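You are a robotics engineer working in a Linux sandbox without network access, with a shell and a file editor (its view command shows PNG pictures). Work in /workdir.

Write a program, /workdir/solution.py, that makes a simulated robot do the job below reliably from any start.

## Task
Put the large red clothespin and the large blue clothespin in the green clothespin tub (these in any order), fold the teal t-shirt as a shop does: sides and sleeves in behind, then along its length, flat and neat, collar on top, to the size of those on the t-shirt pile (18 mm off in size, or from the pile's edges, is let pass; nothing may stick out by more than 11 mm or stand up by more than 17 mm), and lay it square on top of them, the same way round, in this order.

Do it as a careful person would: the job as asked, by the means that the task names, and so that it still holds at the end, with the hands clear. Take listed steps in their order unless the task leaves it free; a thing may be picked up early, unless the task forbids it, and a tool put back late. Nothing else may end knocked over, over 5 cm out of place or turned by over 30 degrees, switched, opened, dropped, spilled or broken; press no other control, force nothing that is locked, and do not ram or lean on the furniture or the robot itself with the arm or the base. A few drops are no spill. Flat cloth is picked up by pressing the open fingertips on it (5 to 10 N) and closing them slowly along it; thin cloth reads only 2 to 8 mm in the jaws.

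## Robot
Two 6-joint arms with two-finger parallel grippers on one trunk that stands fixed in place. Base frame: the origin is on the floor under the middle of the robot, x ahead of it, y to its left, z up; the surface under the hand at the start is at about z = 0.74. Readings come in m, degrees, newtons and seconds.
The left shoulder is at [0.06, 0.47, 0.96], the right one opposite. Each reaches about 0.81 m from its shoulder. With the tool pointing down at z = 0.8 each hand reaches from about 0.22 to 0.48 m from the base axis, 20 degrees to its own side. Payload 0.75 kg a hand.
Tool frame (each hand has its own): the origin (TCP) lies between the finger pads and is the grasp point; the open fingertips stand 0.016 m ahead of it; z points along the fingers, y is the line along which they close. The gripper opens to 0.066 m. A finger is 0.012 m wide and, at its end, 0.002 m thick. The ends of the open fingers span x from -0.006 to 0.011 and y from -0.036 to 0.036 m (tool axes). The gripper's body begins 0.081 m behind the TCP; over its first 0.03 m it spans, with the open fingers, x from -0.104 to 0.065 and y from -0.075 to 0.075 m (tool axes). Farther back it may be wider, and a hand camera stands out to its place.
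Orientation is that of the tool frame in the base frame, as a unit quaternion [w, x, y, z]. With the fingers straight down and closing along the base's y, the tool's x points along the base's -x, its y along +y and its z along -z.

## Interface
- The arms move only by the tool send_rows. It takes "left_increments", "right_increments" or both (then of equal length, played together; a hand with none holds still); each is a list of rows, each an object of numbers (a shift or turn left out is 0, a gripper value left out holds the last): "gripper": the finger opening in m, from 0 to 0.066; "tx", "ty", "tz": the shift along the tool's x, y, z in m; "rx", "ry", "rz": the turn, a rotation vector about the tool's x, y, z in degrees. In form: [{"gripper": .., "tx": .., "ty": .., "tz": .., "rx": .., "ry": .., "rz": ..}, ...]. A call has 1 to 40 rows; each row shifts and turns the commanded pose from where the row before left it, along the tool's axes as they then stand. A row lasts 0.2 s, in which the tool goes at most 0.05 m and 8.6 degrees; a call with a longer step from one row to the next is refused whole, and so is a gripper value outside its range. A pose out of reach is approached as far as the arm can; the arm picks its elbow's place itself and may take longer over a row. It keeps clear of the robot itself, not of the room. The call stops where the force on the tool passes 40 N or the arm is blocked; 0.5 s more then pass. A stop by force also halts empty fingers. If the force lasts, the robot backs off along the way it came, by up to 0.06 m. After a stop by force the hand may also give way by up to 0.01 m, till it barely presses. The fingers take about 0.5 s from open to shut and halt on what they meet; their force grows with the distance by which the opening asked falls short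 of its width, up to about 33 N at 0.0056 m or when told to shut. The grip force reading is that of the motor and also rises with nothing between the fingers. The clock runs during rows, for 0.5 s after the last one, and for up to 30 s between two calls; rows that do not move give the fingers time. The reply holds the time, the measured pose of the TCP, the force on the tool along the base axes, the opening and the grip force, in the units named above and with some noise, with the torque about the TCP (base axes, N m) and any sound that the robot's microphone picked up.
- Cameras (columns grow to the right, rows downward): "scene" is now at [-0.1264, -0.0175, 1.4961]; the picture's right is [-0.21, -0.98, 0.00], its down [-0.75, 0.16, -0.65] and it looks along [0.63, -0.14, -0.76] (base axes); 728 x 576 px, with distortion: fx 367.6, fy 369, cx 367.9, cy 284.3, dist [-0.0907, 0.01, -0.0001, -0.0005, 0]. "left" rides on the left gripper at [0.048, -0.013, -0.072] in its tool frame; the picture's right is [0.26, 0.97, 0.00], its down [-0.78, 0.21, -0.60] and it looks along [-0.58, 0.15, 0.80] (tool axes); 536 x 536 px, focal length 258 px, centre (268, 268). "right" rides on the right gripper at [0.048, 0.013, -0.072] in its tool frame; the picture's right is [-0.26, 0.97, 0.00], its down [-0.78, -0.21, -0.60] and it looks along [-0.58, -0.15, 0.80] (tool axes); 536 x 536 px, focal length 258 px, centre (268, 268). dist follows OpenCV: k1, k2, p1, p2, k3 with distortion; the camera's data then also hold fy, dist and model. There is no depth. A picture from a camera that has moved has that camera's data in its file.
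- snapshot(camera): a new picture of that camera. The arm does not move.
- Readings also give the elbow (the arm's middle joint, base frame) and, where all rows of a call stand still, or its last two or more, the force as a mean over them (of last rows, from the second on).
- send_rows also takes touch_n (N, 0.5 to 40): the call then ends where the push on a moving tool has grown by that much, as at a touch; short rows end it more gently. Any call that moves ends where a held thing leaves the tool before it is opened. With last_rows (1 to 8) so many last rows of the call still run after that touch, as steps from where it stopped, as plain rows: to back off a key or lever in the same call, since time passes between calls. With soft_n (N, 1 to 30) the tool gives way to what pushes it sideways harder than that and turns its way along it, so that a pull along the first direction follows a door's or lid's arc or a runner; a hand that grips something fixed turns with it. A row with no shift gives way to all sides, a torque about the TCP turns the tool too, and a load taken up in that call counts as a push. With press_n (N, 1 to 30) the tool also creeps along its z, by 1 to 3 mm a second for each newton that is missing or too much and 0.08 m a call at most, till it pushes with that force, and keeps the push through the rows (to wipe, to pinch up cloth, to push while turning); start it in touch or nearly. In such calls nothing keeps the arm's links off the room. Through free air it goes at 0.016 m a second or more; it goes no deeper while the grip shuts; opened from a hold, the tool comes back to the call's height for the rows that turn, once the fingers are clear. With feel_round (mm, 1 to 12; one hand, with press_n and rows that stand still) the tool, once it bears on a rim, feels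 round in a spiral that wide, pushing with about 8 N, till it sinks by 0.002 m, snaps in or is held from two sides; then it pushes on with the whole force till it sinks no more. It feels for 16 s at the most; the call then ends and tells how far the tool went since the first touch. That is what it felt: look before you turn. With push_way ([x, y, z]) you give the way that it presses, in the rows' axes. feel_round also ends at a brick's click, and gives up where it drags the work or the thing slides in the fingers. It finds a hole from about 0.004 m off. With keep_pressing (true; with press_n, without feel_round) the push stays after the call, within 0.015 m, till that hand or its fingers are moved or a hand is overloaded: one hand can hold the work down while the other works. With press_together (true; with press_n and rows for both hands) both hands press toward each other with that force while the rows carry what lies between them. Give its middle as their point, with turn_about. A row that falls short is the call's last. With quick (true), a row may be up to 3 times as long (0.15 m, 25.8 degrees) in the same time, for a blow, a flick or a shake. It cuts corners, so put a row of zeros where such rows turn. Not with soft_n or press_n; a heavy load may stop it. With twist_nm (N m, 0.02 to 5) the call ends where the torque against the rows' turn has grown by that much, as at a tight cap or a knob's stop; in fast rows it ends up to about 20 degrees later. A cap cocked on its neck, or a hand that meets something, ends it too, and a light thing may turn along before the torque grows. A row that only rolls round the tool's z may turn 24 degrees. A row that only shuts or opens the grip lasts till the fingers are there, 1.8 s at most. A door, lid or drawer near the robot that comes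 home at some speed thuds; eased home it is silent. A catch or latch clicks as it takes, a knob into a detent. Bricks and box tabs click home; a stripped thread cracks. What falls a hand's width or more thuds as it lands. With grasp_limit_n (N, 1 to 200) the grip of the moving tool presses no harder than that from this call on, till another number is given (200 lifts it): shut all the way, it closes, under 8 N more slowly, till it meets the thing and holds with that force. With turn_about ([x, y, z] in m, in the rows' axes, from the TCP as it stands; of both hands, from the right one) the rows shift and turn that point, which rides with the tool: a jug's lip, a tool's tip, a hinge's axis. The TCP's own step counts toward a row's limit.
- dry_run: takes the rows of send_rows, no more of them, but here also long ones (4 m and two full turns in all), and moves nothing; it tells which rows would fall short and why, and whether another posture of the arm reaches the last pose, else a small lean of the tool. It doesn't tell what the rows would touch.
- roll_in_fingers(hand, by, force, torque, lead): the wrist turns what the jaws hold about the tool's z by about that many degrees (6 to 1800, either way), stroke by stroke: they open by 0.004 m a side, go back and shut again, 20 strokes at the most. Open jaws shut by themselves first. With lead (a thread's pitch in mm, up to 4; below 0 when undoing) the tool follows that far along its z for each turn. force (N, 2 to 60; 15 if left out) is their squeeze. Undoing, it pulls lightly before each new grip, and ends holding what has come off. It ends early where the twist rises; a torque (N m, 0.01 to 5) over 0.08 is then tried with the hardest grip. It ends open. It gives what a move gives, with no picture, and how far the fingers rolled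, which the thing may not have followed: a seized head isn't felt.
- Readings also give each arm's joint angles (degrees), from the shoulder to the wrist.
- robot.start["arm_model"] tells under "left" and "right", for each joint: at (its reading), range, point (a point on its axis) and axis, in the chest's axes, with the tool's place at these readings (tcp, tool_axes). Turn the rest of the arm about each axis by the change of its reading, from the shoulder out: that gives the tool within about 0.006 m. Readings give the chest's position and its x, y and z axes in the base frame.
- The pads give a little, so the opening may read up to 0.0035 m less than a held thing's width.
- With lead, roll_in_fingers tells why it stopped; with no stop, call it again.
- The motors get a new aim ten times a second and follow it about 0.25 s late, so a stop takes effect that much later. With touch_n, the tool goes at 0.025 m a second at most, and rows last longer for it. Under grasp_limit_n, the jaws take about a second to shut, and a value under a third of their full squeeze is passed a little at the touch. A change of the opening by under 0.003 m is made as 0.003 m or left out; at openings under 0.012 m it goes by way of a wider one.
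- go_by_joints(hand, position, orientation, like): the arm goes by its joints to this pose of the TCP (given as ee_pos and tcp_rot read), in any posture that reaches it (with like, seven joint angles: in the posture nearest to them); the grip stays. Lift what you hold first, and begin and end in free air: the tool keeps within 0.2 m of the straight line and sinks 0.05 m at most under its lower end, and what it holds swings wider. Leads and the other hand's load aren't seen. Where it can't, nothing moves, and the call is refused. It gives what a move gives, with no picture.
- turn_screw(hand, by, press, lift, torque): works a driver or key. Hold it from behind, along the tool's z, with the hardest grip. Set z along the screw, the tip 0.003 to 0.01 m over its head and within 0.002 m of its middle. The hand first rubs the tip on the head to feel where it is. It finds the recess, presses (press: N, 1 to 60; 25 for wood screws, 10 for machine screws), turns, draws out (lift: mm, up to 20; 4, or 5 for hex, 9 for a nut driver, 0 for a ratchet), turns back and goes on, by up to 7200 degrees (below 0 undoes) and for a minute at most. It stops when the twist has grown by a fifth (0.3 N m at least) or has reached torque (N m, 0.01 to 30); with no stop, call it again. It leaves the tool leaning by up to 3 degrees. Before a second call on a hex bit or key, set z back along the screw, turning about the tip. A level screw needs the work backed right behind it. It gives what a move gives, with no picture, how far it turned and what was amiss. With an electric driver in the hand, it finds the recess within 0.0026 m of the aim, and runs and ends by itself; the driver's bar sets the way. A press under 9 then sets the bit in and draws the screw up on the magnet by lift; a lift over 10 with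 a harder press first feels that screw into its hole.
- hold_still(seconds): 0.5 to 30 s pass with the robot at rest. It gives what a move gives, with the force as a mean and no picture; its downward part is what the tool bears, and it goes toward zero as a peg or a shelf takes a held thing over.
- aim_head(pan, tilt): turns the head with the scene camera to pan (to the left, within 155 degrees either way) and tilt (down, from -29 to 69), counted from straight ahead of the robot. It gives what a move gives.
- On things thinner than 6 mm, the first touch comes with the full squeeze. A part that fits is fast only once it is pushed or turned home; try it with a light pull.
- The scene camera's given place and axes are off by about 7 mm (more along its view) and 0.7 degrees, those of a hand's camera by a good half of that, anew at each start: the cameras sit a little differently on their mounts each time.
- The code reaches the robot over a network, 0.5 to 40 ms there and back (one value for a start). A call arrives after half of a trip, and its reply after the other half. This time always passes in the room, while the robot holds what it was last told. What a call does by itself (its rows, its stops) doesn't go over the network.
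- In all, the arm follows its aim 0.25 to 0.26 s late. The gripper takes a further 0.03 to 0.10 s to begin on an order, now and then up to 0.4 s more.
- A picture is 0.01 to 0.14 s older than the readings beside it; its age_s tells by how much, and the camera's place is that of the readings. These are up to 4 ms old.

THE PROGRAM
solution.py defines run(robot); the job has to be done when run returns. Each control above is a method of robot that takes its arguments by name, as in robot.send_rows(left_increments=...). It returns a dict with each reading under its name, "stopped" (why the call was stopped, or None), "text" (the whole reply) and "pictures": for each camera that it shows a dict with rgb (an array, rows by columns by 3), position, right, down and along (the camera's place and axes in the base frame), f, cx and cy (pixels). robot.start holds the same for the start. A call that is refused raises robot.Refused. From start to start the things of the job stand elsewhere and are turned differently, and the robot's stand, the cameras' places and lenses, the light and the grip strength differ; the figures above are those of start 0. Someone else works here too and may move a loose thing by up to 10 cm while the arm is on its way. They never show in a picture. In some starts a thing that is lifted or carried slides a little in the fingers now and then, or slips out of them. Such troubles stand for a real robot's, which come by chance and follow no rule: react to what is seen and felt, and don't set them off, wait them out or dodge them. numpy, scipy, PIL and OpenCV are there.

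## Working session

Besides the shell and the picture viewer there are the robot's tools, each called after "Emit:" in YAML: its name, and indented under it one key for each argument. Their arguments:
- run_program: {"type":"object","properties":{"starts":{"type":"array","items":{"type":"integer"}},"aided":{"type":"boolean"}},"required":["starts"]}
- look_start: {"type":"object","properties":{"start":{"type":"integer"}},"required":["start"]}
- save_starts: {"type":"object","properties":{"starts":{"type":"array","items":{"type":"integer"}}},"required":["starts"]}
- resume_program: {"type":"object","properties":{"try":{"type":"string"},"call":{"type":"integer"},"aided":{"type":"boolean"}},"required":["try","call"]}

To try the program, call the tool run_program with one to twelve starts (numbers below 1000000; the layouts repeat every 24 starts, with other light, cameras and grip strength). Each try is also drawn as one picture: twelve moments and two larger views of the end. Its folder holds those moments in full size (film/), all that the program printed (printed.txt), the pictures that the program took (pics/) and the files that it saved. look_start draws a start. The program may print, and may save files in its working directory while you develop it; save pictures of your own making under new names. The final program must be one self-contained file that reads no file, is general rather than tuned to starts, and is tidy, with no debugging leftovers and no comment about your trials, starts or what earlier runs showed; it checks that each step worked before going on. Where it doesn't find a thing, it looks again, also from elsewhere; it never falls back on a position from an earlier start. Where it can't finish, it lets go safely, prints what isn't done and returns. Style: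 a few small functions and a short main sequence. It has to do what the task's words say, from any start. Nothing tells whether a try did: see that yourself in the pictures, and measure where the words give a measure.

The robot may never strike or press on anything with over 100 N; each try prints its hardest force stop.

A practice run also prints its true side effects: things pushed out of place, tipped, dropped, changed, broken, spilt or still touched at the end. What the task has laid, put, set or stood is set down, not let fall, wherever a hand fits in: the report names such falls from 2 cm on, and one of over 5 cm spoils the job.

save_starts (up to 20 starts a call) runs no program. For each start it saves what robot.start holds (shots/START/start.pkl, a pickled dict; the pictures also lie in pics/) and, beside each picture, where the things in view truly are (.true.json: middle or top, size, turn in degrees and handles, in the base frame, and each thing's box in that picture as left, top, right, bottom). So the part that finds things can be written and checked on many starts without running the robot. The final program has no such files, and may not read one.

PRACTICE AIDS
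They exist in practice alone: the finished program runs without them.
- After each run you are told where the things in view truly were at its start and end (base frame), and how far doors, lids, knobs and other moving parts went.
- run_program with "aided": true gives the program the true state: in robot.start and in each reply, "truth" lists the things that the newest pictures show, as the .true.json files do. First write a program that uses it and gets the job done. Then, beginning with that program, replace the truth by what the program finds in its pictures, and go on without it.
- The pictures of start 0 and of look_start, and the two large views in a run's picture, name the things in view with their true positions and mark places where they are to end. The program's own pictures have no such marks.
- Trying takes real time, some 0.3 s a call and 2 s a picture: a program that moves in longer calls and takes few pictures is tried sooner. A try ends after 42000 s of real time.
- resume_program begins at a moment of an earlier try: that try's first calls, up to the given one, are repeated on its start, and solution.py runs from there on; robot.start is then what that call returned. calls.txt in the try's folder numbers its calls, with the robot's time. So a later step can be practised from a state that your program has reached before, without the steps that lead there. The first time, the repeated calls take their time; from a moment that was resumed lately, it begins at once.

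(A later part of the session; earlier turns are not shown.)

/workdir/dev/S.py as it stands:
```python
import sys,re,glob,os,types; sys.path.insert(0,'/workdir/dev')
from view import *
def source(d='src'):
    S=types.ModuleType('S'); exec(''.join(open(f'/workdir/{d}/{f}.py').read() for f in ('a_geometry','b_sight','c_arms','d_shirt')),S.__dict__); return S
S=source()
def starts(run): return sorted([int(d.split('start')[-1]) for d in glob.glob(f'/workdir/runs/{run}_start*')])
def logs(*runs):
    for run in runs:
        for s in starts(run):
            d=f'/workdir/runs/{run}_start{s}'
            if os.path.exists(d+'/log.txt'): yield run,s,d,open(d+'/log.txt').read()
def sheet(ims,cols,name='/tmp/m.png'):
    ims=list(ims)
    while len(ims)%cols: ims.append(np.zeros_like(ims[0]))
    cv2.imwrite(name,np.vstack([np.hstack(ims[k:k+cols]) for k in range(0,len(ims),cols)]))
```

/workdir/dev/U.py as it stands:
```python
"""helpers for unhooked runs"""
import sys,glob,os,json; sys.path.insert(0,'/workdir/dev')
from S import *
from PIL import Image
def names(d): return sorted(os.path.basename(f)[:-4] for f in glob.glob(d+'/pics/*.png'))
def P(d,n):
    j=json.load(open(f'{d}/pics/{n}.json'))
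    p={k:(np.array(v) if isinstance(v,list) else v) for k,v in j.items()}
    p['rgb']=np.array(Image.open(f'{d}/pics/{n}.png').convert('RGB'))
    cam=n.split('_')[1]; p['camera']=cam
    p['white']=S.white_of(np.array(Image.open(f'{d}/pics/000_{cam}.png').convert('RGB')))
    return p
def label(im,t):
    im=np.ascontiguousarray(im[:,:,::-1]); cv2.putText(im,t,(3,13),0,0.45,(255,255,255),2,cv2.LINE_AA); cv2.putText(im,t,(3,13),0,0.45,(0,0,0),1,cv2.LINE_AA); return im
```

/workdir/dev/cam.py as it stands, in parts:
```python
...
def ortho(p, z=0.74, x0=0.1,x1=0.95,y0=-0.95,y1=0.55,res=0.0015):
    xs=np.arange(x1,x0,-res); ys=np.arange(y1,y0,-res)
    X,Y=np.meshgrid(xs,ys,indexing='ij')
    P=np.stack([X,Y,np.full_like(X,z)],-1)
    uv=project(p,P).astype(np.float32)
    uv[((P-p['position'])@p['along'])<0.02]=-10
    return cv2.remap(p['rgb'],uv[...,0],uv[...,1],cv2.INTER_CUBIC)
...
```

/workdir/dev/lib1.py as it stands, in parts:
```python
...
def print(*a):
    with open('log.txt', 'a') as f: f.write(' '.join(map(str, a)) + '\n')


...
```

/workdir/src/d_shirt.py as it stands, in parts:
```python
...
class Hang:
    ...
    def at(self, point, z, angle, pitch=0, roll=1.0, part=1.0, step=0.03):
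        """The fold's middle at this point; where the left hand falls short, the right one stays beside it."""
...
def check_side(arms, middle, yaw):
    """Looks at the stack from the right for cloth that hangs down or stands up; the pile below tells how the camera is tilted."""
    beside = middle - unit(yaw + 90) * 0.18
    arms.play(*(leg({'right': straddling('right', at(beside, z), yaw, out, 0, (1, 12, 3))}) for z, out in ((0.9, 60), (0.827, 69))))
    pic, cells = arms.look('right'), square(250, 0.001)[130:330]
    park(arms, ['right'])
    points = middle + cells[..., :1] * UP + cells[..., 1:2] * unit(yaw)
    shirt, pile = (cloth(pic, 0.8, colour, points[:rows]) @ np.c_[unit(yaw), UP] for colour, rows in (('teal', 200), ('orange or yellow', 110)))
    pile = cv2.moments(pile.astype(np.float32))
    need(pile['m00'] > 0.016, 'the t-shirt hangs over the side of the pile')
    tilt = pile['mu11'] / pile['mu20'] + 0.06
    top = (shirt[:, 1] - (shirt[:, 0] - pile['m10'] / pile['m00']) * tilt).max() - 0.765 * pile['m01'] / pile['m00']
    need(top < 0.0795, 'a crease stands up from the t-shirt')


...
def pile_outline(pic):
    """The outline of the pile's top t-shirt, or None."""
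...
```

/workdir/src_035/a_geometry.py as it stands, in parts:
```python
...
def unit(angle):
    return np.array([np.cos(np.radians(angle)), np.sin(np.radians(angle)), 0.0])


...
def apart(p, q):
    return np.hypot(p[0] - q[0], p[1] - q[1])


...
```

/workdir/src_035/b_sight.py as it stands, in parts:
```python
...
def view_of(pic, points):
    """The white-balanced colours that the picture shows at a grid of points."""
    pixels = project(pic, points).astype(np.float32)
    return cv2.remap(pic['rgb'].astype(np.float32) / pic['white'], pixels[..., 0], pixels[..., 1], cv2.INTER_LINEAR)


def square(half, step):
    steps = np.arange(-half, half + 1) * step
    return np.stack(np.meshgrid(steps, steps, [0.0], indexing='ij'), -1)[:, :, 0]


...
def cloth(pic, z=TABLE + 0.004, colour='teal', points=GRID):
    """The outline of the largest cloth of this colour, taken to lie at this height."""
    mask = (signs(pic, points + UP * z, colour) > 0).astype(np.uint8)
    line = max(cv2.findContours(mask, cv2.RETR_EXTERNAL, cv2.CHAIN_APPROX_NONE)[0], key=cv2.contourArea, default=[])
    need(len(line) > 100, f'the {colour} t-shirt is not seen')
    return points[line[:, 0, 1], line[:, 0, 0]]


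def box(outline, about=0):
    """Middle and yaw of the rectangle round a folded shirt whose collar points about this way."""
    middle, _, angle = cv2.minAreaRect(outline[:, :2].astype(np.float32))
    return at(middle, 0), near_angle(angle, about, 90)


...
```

View /tmp/m.png

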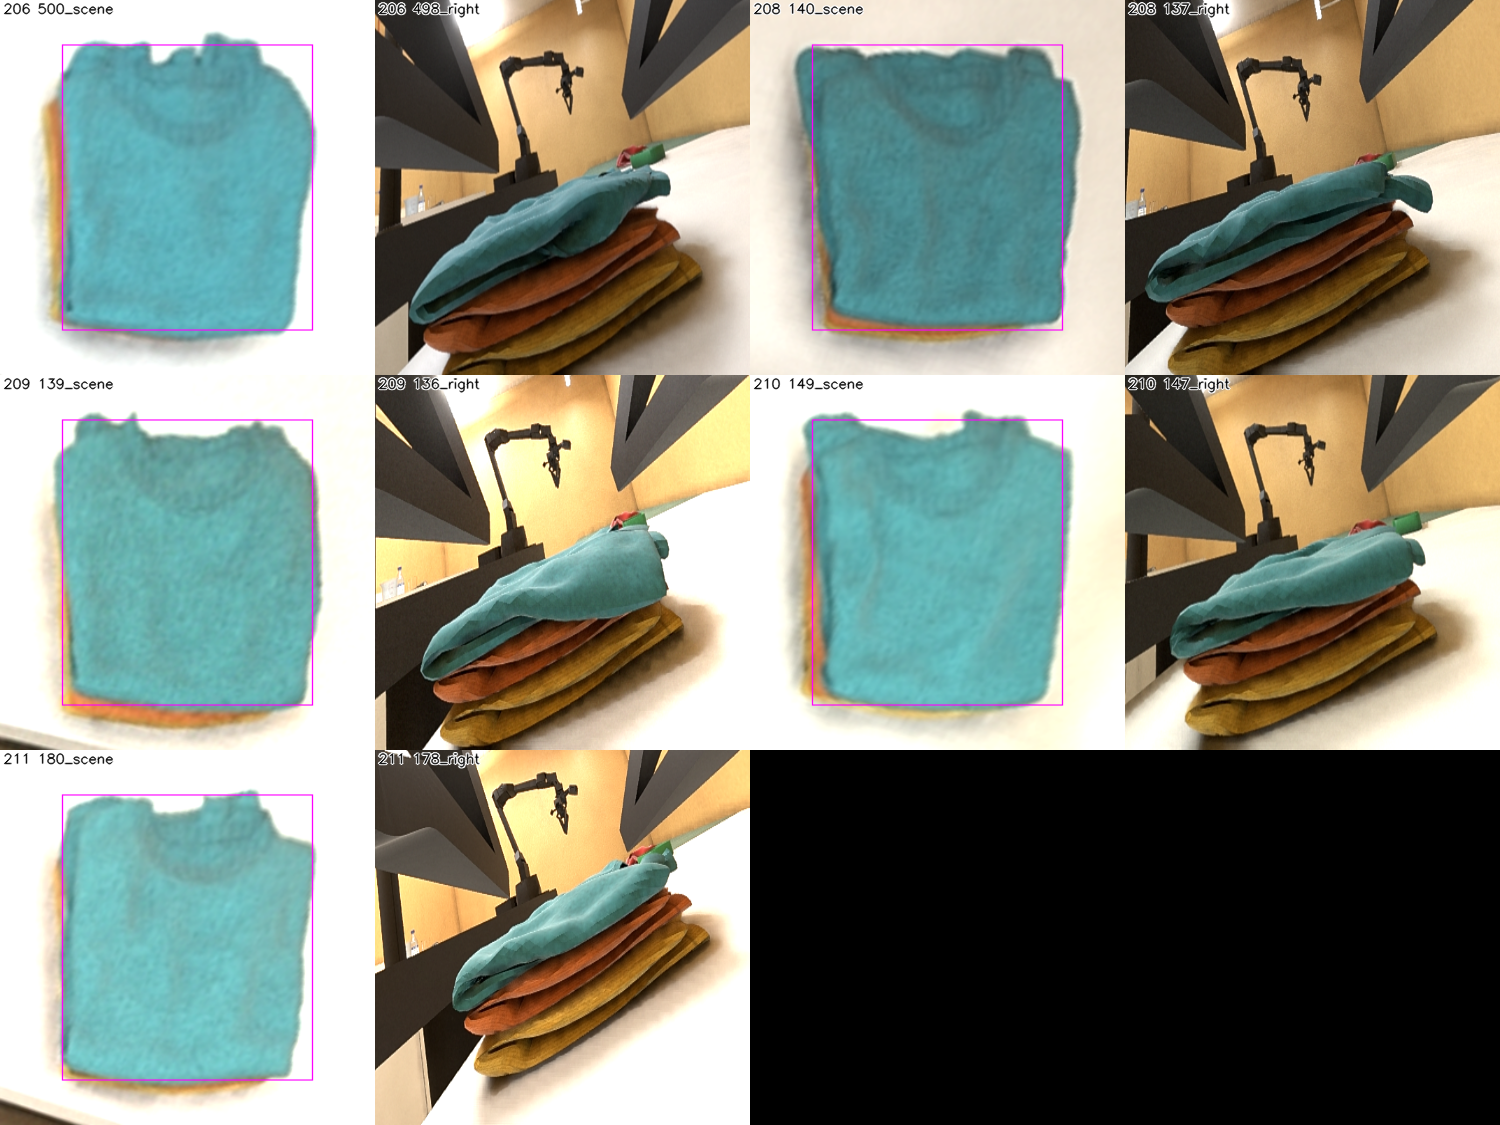

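```bash
cd /workdir/dev; grep -h "snap scene end" -A1 ../runs/034_start14[457]/log.txt | cut -c1-900; cat > /tmp/a.py <<'E'
from U import *
d='/workdir/runs/035_start206'
ns=[n for n in names(d) if 'scene' in n and n>'050']
print(len(ns))
ims=[label(ortho(P(d,n),0.75,0.15,0.85,-0.55,0.45,0.0054),n[:3]) for n in ns]
sheet(ims,9)
E
PYTHONPATH=.:$PYTHONPATH python3 /tmp/a.py
```

```text
#129 snap scene end1 own=[[0.501, -0.13, 0.786], [0.514, -0.202, 0.798], [0.411, -0.194, 0.787], [0.435, -0.261, 0.796]] neck=[0.491, -0.196, 0.8] open=0.27 top=0.81 [[0.26, -0.191, 0.796], [0.323, -0.358, 0.797], [0.52, -0.297, 0.789], [0.492, -0.103, 0.787]] [0.013 0.    0.   ]
   PILE end1 {'orange': [[0.401, -0.227, 0.771], -66.0, 0, [0.761, 0.781]], 'yellow': [[0.409, -0.23, 0.75], -68.0, 0, [0.738, 0.762]]}
--
#254 snap scene end2 own=[[0.492, -0.143, 0.788], [0.532, -0.221, 0.79], [0.449, -0.196, 0.8], [0.45, -0.233, 0.801]] neck=[0.497, -0.182, 0.798] open=0.28 top=0.812 [[0.261, -0.183, 0.8], [0.331, -0.36, 0.789], [0.53, -0.298, 0.795], [0.455, -0.089, 0.787]] [0.014 0.003 0.   ]
   PILE end2 {'orange': [[0.4, -0.227, 0.771], -68.0, 0, [0.761, 0.781]], 'yellow': [[0.41, -0.228, 0.75], -68.0, 0, [0.738, 0.762]]}
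--
#117 snap scene end1 own=[[0.517, -0.151, 0.788], [0.546, -0.26, 0.797], [0.448, -0.208, 0.786], [0.46, -0.253, 0.795]] neck=[0.506, -0.189, 0.788] open=0.29 top=0.809 [[0.275, -0.174, 0.792], [0.329, -0.356, 0.793], [0.551, -0.291, 0.789], [0.496, -0.101, 0.782]] [ 0.009 -0.007  0.   ]
   PILE end1 {'orange': [[0.408, -0.23, 0.771], -76.0, 0, [0.761, 0.781]], 'yellow': [[0.418, -0.225, 0.75], -76.0, 0, [0.738, 0.762]]}
--
#123 snap scene end1 own=[[0.515, -0.129, 0.787], [0.55, -0.235, 0.791], [0.433, -0.208, 0.791], [0.485, -0.244, 0.794]] neck=[0.512, -0.188, 0.791] open=0.28 top=0.812 [[0.278, -0.167, 0.794], [0.332, -0.346, 0.79], [0.555, -0.273, 0.785], [0.47, -0.071, 0.779]] [0.004 0.015 0.   ]
   PILE end1 {'orange': [[0.406, -0.225, 0.771], -67.0, 0, [0.761, 0.781]], 'yellow': [[0.417, -0.224, 0.75], -68.0, 0, [0.738, 0.762]]}
74
```

View /tmp/m.png

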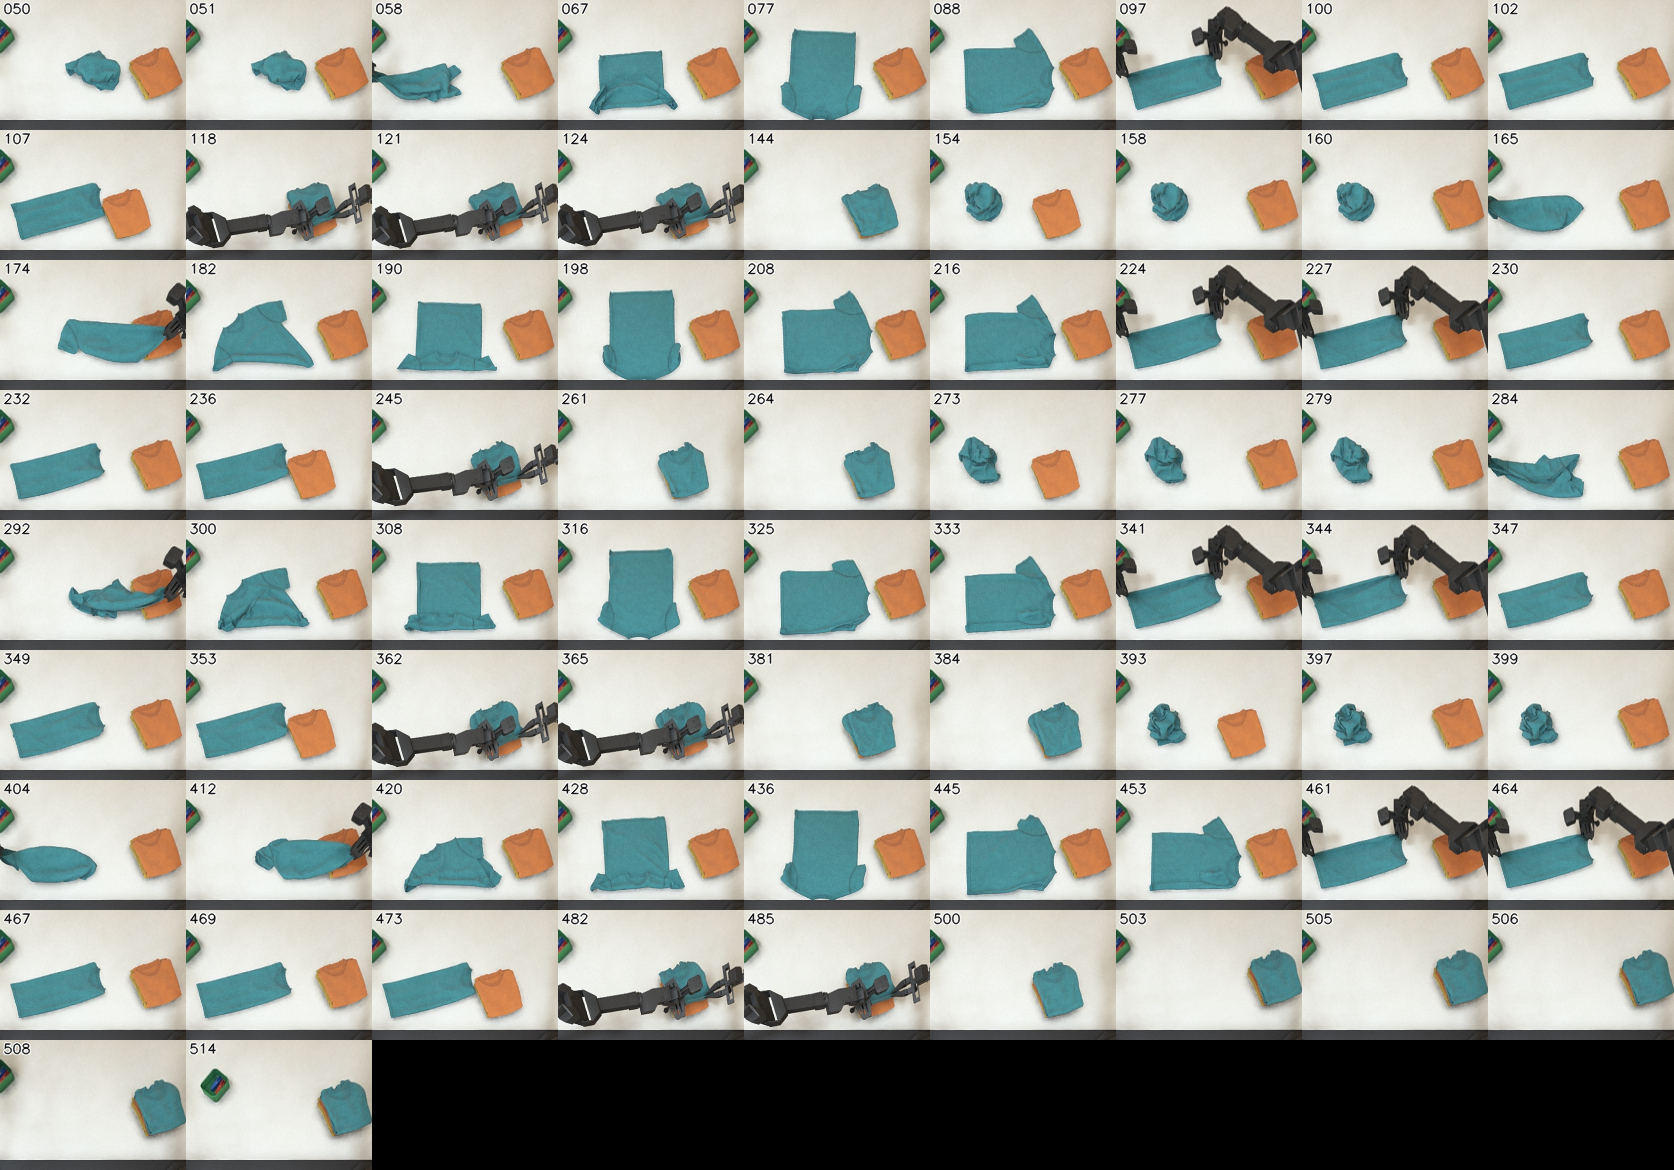

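```bash
cd /workdir/dev; cat > /tmp/a.py <<'E'
from U import *
d='/workdir/runs/035_start206'
ns=names(d); ims=[]
for pile,chk in (('107','144'),('236','261'),('353','381'),('473','500')):
    pp=P(d,pile+'_scene'); m,yaw=S.box(S.pile_outline(pp),17)
    c=P(d,chk+'_scene'); i=ns.index(chk+'_scene'); sn=[n for n in ns[:i] if n.endswith('right')][-1]
    cells=S.square(160,0.001)[::-1,::-1]
    pts=S.at(m,S.PILE_TOP+0.014)+cells[...,:1]*S.unit(yaw)+cells[...,1:2]*S.unit(yaw+90)
    top=np.clip(S.view_of(c,pts)*250,0,255).astype(np.uint8)
    cv2.rectangle(top,(160-107,160-122),(160+107,160+122),(255,0,255),1)
    ims.append(label(cv2.resize(top,(375,375)),chk))
    im=P(d,sn)['rgb'][::-1,::-1][200:536,0:536]
    ims.append(label(cv2.resize(np.clip(im*1.4,0,255).astype(np.uint8),(375,375)),sn))
    outline=S.cloth(c,S.PILE_TOP+0.014)-m
    out,most=np.percentile([outline@S.unit(yaw+t) for t in (0,180,90,-90)],(95,100),axis=1)
    print(chk,m,yaw,np.round((out-np.repeat([.122,.1075],2))*1000),np.round((most-out)*1000))
    pic=P(d,sn); cells=S.square(250,0.001)[130:330]
    points=m+cells[...,:1]*S.UP+cells[...,1:2]*S.unit(yaw)
    shirt,pl=(S.cloth(pic,0.8,col,points[:r])@np.c_[S.unit(yaw),S.UP] for col,r in (('teal',200),('orange or yellow',110)))
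    pl=cv2.moments(pl.astype(np.float32)); tilt=pl['mu11']/pl['mu20']+0.06
    print('  ',pl['m00'],(shirt[:,1]-(shirt[:,0]-pl['m10']/pl['m00'])*tilt).max()-0.765*pl['m01']/pl['m00'])
sheet(ims,4)
E
PYTHONPATH=.:$PYTHONPATH python3 /tmp/a.py
```

```text
144 [ 0.38668495 -0.22649315  0.        ] 20.55603790283203 [-4.  1. 12. -0.] [3. 1. 7. 1.]
   0.012199499251425383 0.07330966350618344
261 [ 0.38337958 -0.22194336  0.        ] 19.79888916015625 [-0.  4.  7. -1.] [13.  2.  4.  5.]
   0.017087499216571225 0.07012141963571583
381 [ 0.38711384 -0.2234892   0.        ] 19.44003677368164 [ 1. -0. 17.  5.] [2. 2. 3. 7.]
   0.017484499158591155 0.07033079529700581
500 [ 0.38693622 -0.22734171  0.        ] 18.77805519104004 [ 6. -0. -7.  0.] [6. 3. 5. 3.]
   0.017933499231278585 0.065787705900565
```

View /tmp/m.png

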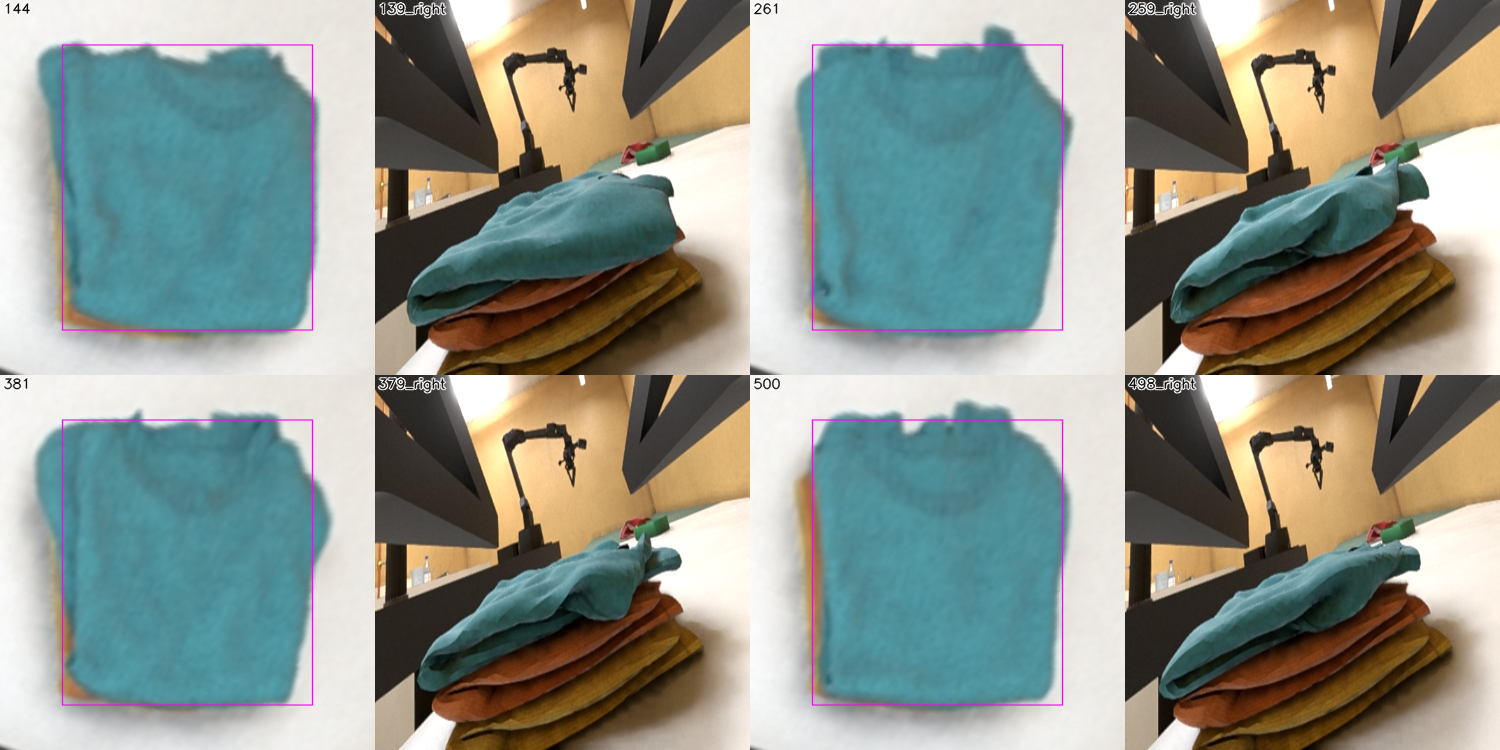

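```bash
cd /workdir; grep -v -E "s (send_rows|snapshot)$" runs/035_start204/calls.txt; ls runs/035_start204/pics/*.png | sed 's/.*pics\///;s/.png//' | tr '\n' ' '; cat /tmp/pb.py; cd dev; PYTHONPATH=.:$PYTHONPATH python3 /tmp/pb.py 033 034; cat > tl.py <<'E'
"""tl.py run start [from]: all scene pictures as top views"""
from U import *
d=f'/workdir/runs/{sys.argv[1]}_start{sys.argv[2]}'
lo=sys.argv[3] if len(sys.argv)>3 else '000'; hi=sys.argv[4] if len(sys.argv)>4 else '999'
ns=[n for n in names(d) if 'scene' in n and lo<n<hi]
cols=6 if len(ns)<=42 else 9
sheet([label(ortho(P(d,n),0.75,0.15,0.85,-0.6,0.5,0.0042 if cols==6 else 0.006),n[:3]) for n in ns],cols)
E
python3 tl.py 035 204
```

```text
1 1.4 s aim_head
000_left 000_right 000_scene 003_scene 005_scene 007_scene 008_scene 010_left 013_left 017_scene 020_left 023_scene 024_scene 026_left 029_left 032_scene 035_left 038_scene 039_scene 041_scene 048_scene 049_scene 051_left 056_scene 058_right 065_scene 067_left 068_right 075_scene 077_left 078_right 086_scene 088_left 089_right 096_scene 100_scene 104_scene 108_scene 111_scene 113_scene 117_scene 123_scene 127_scene 129_left 130_right 142_scene 145_scene 146_left 147_right 149_left 150_right 160_right 162_scene 165_scene 168_scene 170_scene 171_scene 173_scene 179_scene import sys; sys.path.insert(0,'/workdir/dev')
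from S import *
rows=[]
for run,s,d,L in logs(*sys.argv[1:]):
    home=re.search(r"PILE seepile0 (\{.*)",L)
    if not home: continue
    home=eval(home[1])
    for blk in re.split(r'>> put_pile_back',L)[1:]:
        blk=re.split(r'>> (?:spread|carry_tub|lay_by|turn_over|fold_sides)',blk)[0]
        P=re.findall(r">> push_pile (.*)\n(?:(?!>> push_pile).*\n)*?   PILE \w+ (\{.*)\n<< box (.*)",blk)
        if not P: continue
        txt=''
        for a,t,b in P:
            a,b=eval(a),eval(b); u=S.unit(b[1]); e=(np.array(b[0])-a[1][0])
            txt+=f" | {a[0][1]:.0f}>{a[1][1]:.0f}({b[1]:.0f}) d={S.apart(a[0][0],a[1][0])*1000:.0f} h={S.heading(np.array(a[1][0])-a[0][0])+90:.0f} e={e@u*1000:.0f},{e@S.unit(b[1]+90)*1000:.0f}"
        t=eval(t)
        err=[np.round((np.array(t[k][0])-home[k][0])[:2]*1000).astype(int).tolist() for k in t if k in home]
        rows.append((s%24,run,s,home['orange'][0][:2],a[2],err,txt))
for r in sorted(rows): print(*r)
0 034 144 [0.491, -0.525] 15 [[-9, 6], [-10, 2]]  | 24>21(18) d=165 h=22 e=-6,12 | 18>-2(-4) d=161 h=11 e=-8,5
0 034 144 [0.491, -0.525] 22 [[-7, -1], [-7, -7]]  | 23>21(20) d=166 h=22 e=-0,-1 | 20>-2(-3) d=149 h=9 e=-7,-4
1 034 145 [0.503, -0.539] 22 [[2, -3], [4, -9]]  | 16>12(10) d=170 h=14 e=2,3 | 10>32(29) d=159 h=22 e=4,-0
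3 034 147 [0.424, -0.511] 22 [[6, 5], [9, 0]]  | 23>-11(-13) d=158 h=6 e=15,4 | -13>12(9) d=132 h=-7 e=15,12
4 033 124 [0.432, -0.504] 15 [[2, 7], [2, 2]]  | 18>-3(-7) d=155 h=7 e=-10,13 | -7>8(4) d=144 h=5 e=-0,8
4 033 124 [0.432, -0.504] 22 [[-6, -6], [-5, -12]]  | 17>-2(-15) d=158 h=7 e=-14,20 | -15>8(-5) d=155 h=5 e=-12,12
5 033 125 [0.502, -0.488] 22 [[-5, 0], [-4, -4]]  | 26>27(25) d=146 h=26 e=7,6 | 25>11(11) d=148 h=16 e=1,7
6 033 126 [0.531, -0.591] 15 [[-5, 15], [0, 16]]  | 15>22(16) d=196 h=18 e=-9,10 | 16>30(25) d=97 h=23 e=-1,12 | 25>23(18) d=109 h=27 e=-2,16
7 034 151 [0.572, -0.578] 22 [[-17, 2], [-17, -1]]  | 16>30(21) d=190 h=23 e=-3,10 | 21>29(20) d=97 h=25 e=-5,12 | 20>16(7) d=110 h=25 e=-14,13
8 033 128 [0.466, -0.619] 22 [[-12, 12], [-15, 8]]  | 15>9(6) d=214 h=12 e=-6,6 | 6>-8(-10) d=184 h=2 e=-14,9
9 034 153 [0.366, -0.667] 22 [[1, 10], [2, 4]]  | 23>-17(-21) d=235 h=3 e=-9,20 | -21>-12(-16) d=118 h=-17 e=5,16 | -16>-12(-16) d=120 h=-15 e=1,18
10 034 154 [0.388, -0.455] 22 [[-5, -3], [-3, -9]]  | 15>-25(-30) d=135 h=-5 e=1,5 | -30>19(13) d=115 h=-4 e=-5,6
11 033 131 [0.425, -0.617] 22 [[12, 3], [14, -2]]  | 23>-3(0) d=206 h=10 e=0,-1 | 0>7(7) d=171 h=2 e=12,1
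13 034 157 [0.413, -0.352] 22 [[-2, 8], [-1, 4]]  | 12>-28(-30) d=138 h=-10 e=-8,-6
14 033 134 [0.453, -0.384] 22 [[3, -4], [6, -7]]  | 20>27(24) d=161 h=21 e=8,-6
15 034 159 [0.399, -0.475] 22 [[0, 7], [1, 2]]  | 15>-26(-34) d=145 h=-6 e=-27,18 | -34>15(12) d=149 h=0 e=-4,21 | 12>15(12) d=22 h=22 e=-2,18
16 033 136 [0.382, -0.543] 22 [[-16, -9], [-21, -18]]  | 15>-23(-30) d=171 h=-4 e=-1,-0 | -30>6(-4) d=143 h=-9 e=-10,-6
17 034 161 [0.443, -0.53] 22 [[-18, -7], [-19, -15]]  | 17>2(-2) d=174 h=10 e=-4,-11 | -2>0(-3) d=135 h=2 e=-16,-11
18 033 138 [0.373, -0.708] 22 [[3, 4], [2, -1]]  | 21>-8(-6) d=262 h=7 e=-10,-1 | -6>-16(-15) d=119 h=-11 e=0,0 | -15>-26(-24) d=106 h=-22 e=-2,1
19 034 163 [0.498, -0.674] 22 [[-12, 0], [-12, -7]]  | 17>12(12) d=251 h=15 e=9,6 | 12>5(0) d=121 h=9 e=2,14 | 0>10(9) d=116 h=5 e=-5,2
20 033 140 [0.439, -0.568] 22 [[-12, 26], [-12, 24]]  | 21>12(7) d=185 h=16 e=-6,13 | 7>-27(-30) d=172 h=-6 e=-25,12
21 033 141 [0.624, -0.509] 15 [[-39, 10], [-39, 6]]  | 17>33(30) d=161 h=25 e=8,8 | 30>-2(-5) d=178 h=28 e=-42,5
21 033 141 [0.624, -0.509] 22 [[-57, 8], [-57, 0]]  | 19>33(32) d=152 h=26 e=-4,-7 | 32>-2(-2) d=167 h=38 e=-55,-2
22 033 142 [0.437, -0.642] 22 [[-1, 6], [2, 1]]  | 21>4(6) d=228 h=13 e=3,10 | 6>-2(0) d=111 h=2 e=-2,20 | 0>0(0) d=111 h=0 e=3,8
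23 034 167 [0.492, -0.496] 22 [[-9, 0], [-10, -4]]  | 23>23(16) d=152 h=23 e=2,16 | 16>2(-5) d=156 h=12 e=-5,11
```

View /tmp/m.png

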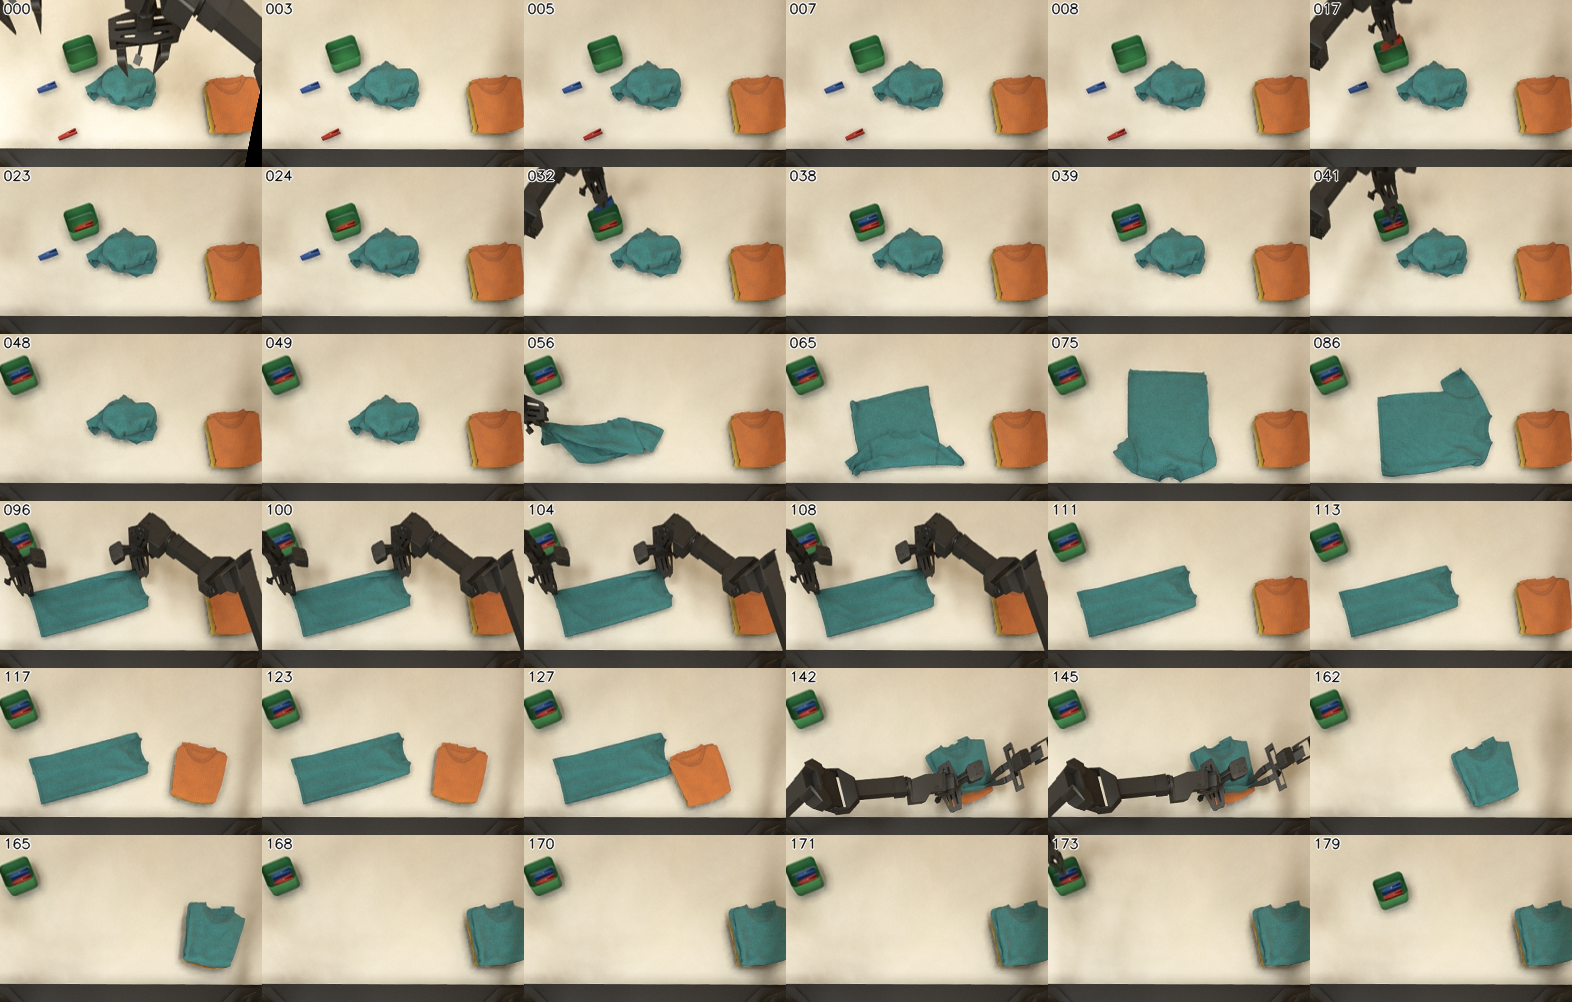

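View /workdir/runs/035_start205/film.png

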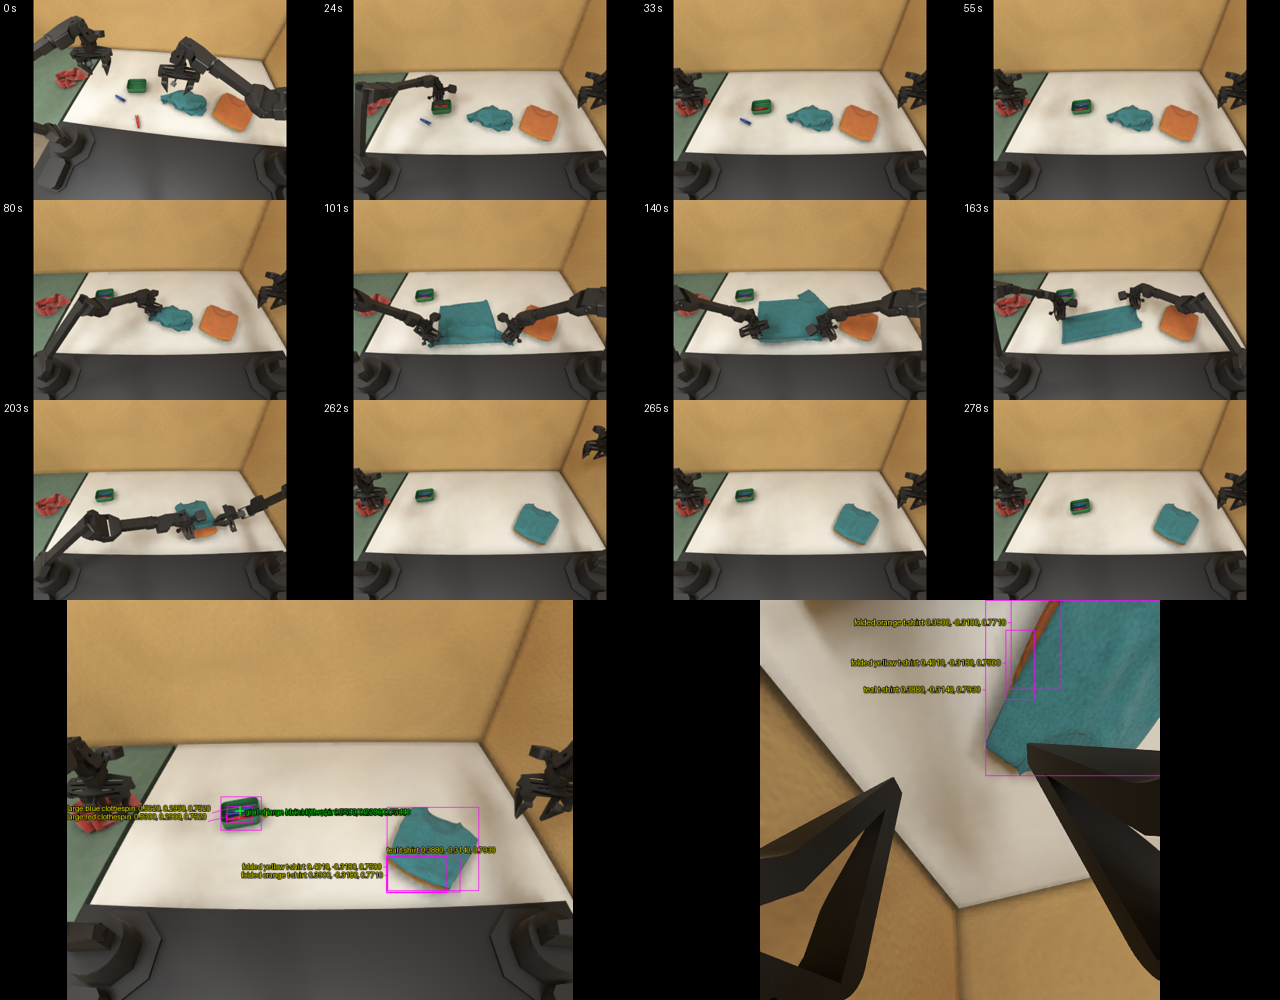

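```bash
cd /workdir; sed -n 96,118p runs/035_start204/calls.txt; cd dev; cat > /tmp/a.py <<'E'
from U import *
for s in starts('035'):
    d=f'/workdir/runs/035_start{s}'; last=None; txt=''
    ns=names(d); first=None
    for n in ns:
        if 'scene' not in n or n<'004': continue
        o=S.pile_outline(P(d,n))
        if o is None: continue
        m,y=S.box(o,0)
        if m[1]>-0.15: continue
        if first is None: first=m,y
        if last is None or S.apart(m,last[0])>0.03: txt+=f' | {n[:3]} {m[0]:.3f},{m[1]:.3f},{y:.0f}'
        last=m,y
    print(s,np.round((last[0]-first[0])[:2]*1000),round(last[1]-first[1]),txt)
E
PYTHONPATH=.:$PYTHONPATH python3 /tmp/a.py; grep -h -B3 -A1 "!!.*force" ../runs/03[0-4]*/log.txt | cut -c1-220 | head -60
```

```text
96 199.6 s send_rows
97 199.6 s snapshot
98 204.7 s send_rows
99 205.6 s send_rows
100 208.7 s send_rows
101 210.7 s send_rows
102 210.7 s snapshot
103 219.1 s send_rows
104 222.4 s send_rows
105 222.4 s snapshot
106 227.6 s send_rows
107 227.6 s snapshot
108 227.6 s snapshot
109 229.1 s send_rows
110 231.5 s send_rows
111 232.4 s send_rows
112 233.3 s send_rows
113 234.8 s send_rows
114 236.9 s send_rows
115 237.9 s send_rows
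116 242.8 s send_rows
117 248.6 s send_rows
118 248.6 s snapshot
200 [-15.  12.] -6  | 005 0.476,-0.605,-7 | 120 0.473,-0.389,12 | 125 0.421,-0.219,15 | 158 0.468,-0.421,6 | 161 0.461,-0.594,-13
201 [ 8. -2.] 2  | 005 0.359,-0.667,-12 | 114 0.394,-0.431,-7 | 117 0.403,-0.317,-2 | 120 0.387,-0.228,22 | 157 0.409,-0.471,-11 | 160 0.387,-0.575,-17 | 163 0.368,-0.667,-11
202 [8. 7.] -1  | 005 0.390,-0.444,20 | 116 0.399,-0.299,-18 | 120 0.403,-0.201,16 | 156 0.403,-0.333,-27 | 160 0.398,-0.437,18
203 [ 9. -3.] 1  | 005 0.439,-0.630,7 | 107 0.434,-0.416,0 | 111 0.406,-0.236,21 | 151 0.433,-0.454,-2 | 154 0.448,-0.634,8
204 [7. 4.] 3  | 005 0.397,-0.474,7 | 117 0.395,-0.322,-11 | 127 0.387,-0.233,21 | 165 0.398,-0.371,-7 | 168 0.403,-0.471,10
205 [-18.  34.] -9  | 005 0.393,-0.357,-27 | 108 0.406,-0.215,12 | 142 0.375,-0.324,-36
206 [ 15. -10.] -4  | 005 0.444,-0.385,26 | 107 0.387,-0.226,21 | 158 0.435,-0.390,21 | 236 0.383,-0.222,20 | 277 0.439,-0.387,20 | 292 0.398,-0.183,13 | 300 0.438,-0.388,20 | 353 0.387,-0.223,19 | 397 0.442,-0.385,21 | 473 0.387,-0.227,19 | 503 0.459,-0.394,22
207 [ 6. -9.] -1  | 005 0.411,-0.479,17 | 092 0.392,-0.175,-1 | 100 0.411,-0.480,17 | 146 0.423,-0.340,-13 | 149 0.414,-0.216,17 | 287 0.381,-0.362,8 | 290 0.418,-0.489,16
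208 [-16.  -5.] -10  | 005 0.370,-0.537,7 | 105 0.385,-0.356,-18 | 109 0.391,-0.220,16 | 143 0.372,-0.375,-25 | 147 0.354,-0.541,-3
209 [-9. -9.] -2  | 005 0.467,-0.539,1 | 106 0.458,-0.384,5 | 111 0.416,-0.215,15 | 142 0.459,-0.393,3 | 145 0.459,-0.548,-1
210 [-6. -4.] -3  | 005 0.362,-0.715,-26 | 111 0.439,-0.475,-5 | 115 0.437,-0.359,8 | 119 0.417,-0.264,17 | 153 0.428,-0.517,-13 | 156 0.397,-0.630,-20 | 159 0.356,-0.719,-30
211 [-12.  16.] -4  | 005 0.500,-0.686,8 | 132 0.466,-0.455,10 | 137 0.439,-0.335,14 | 140 0.409,-0.230,17 | 183 0.463,-0.465,7 | 186 0.479,-0.578,8 | 189 0.492,-0.674,6
```

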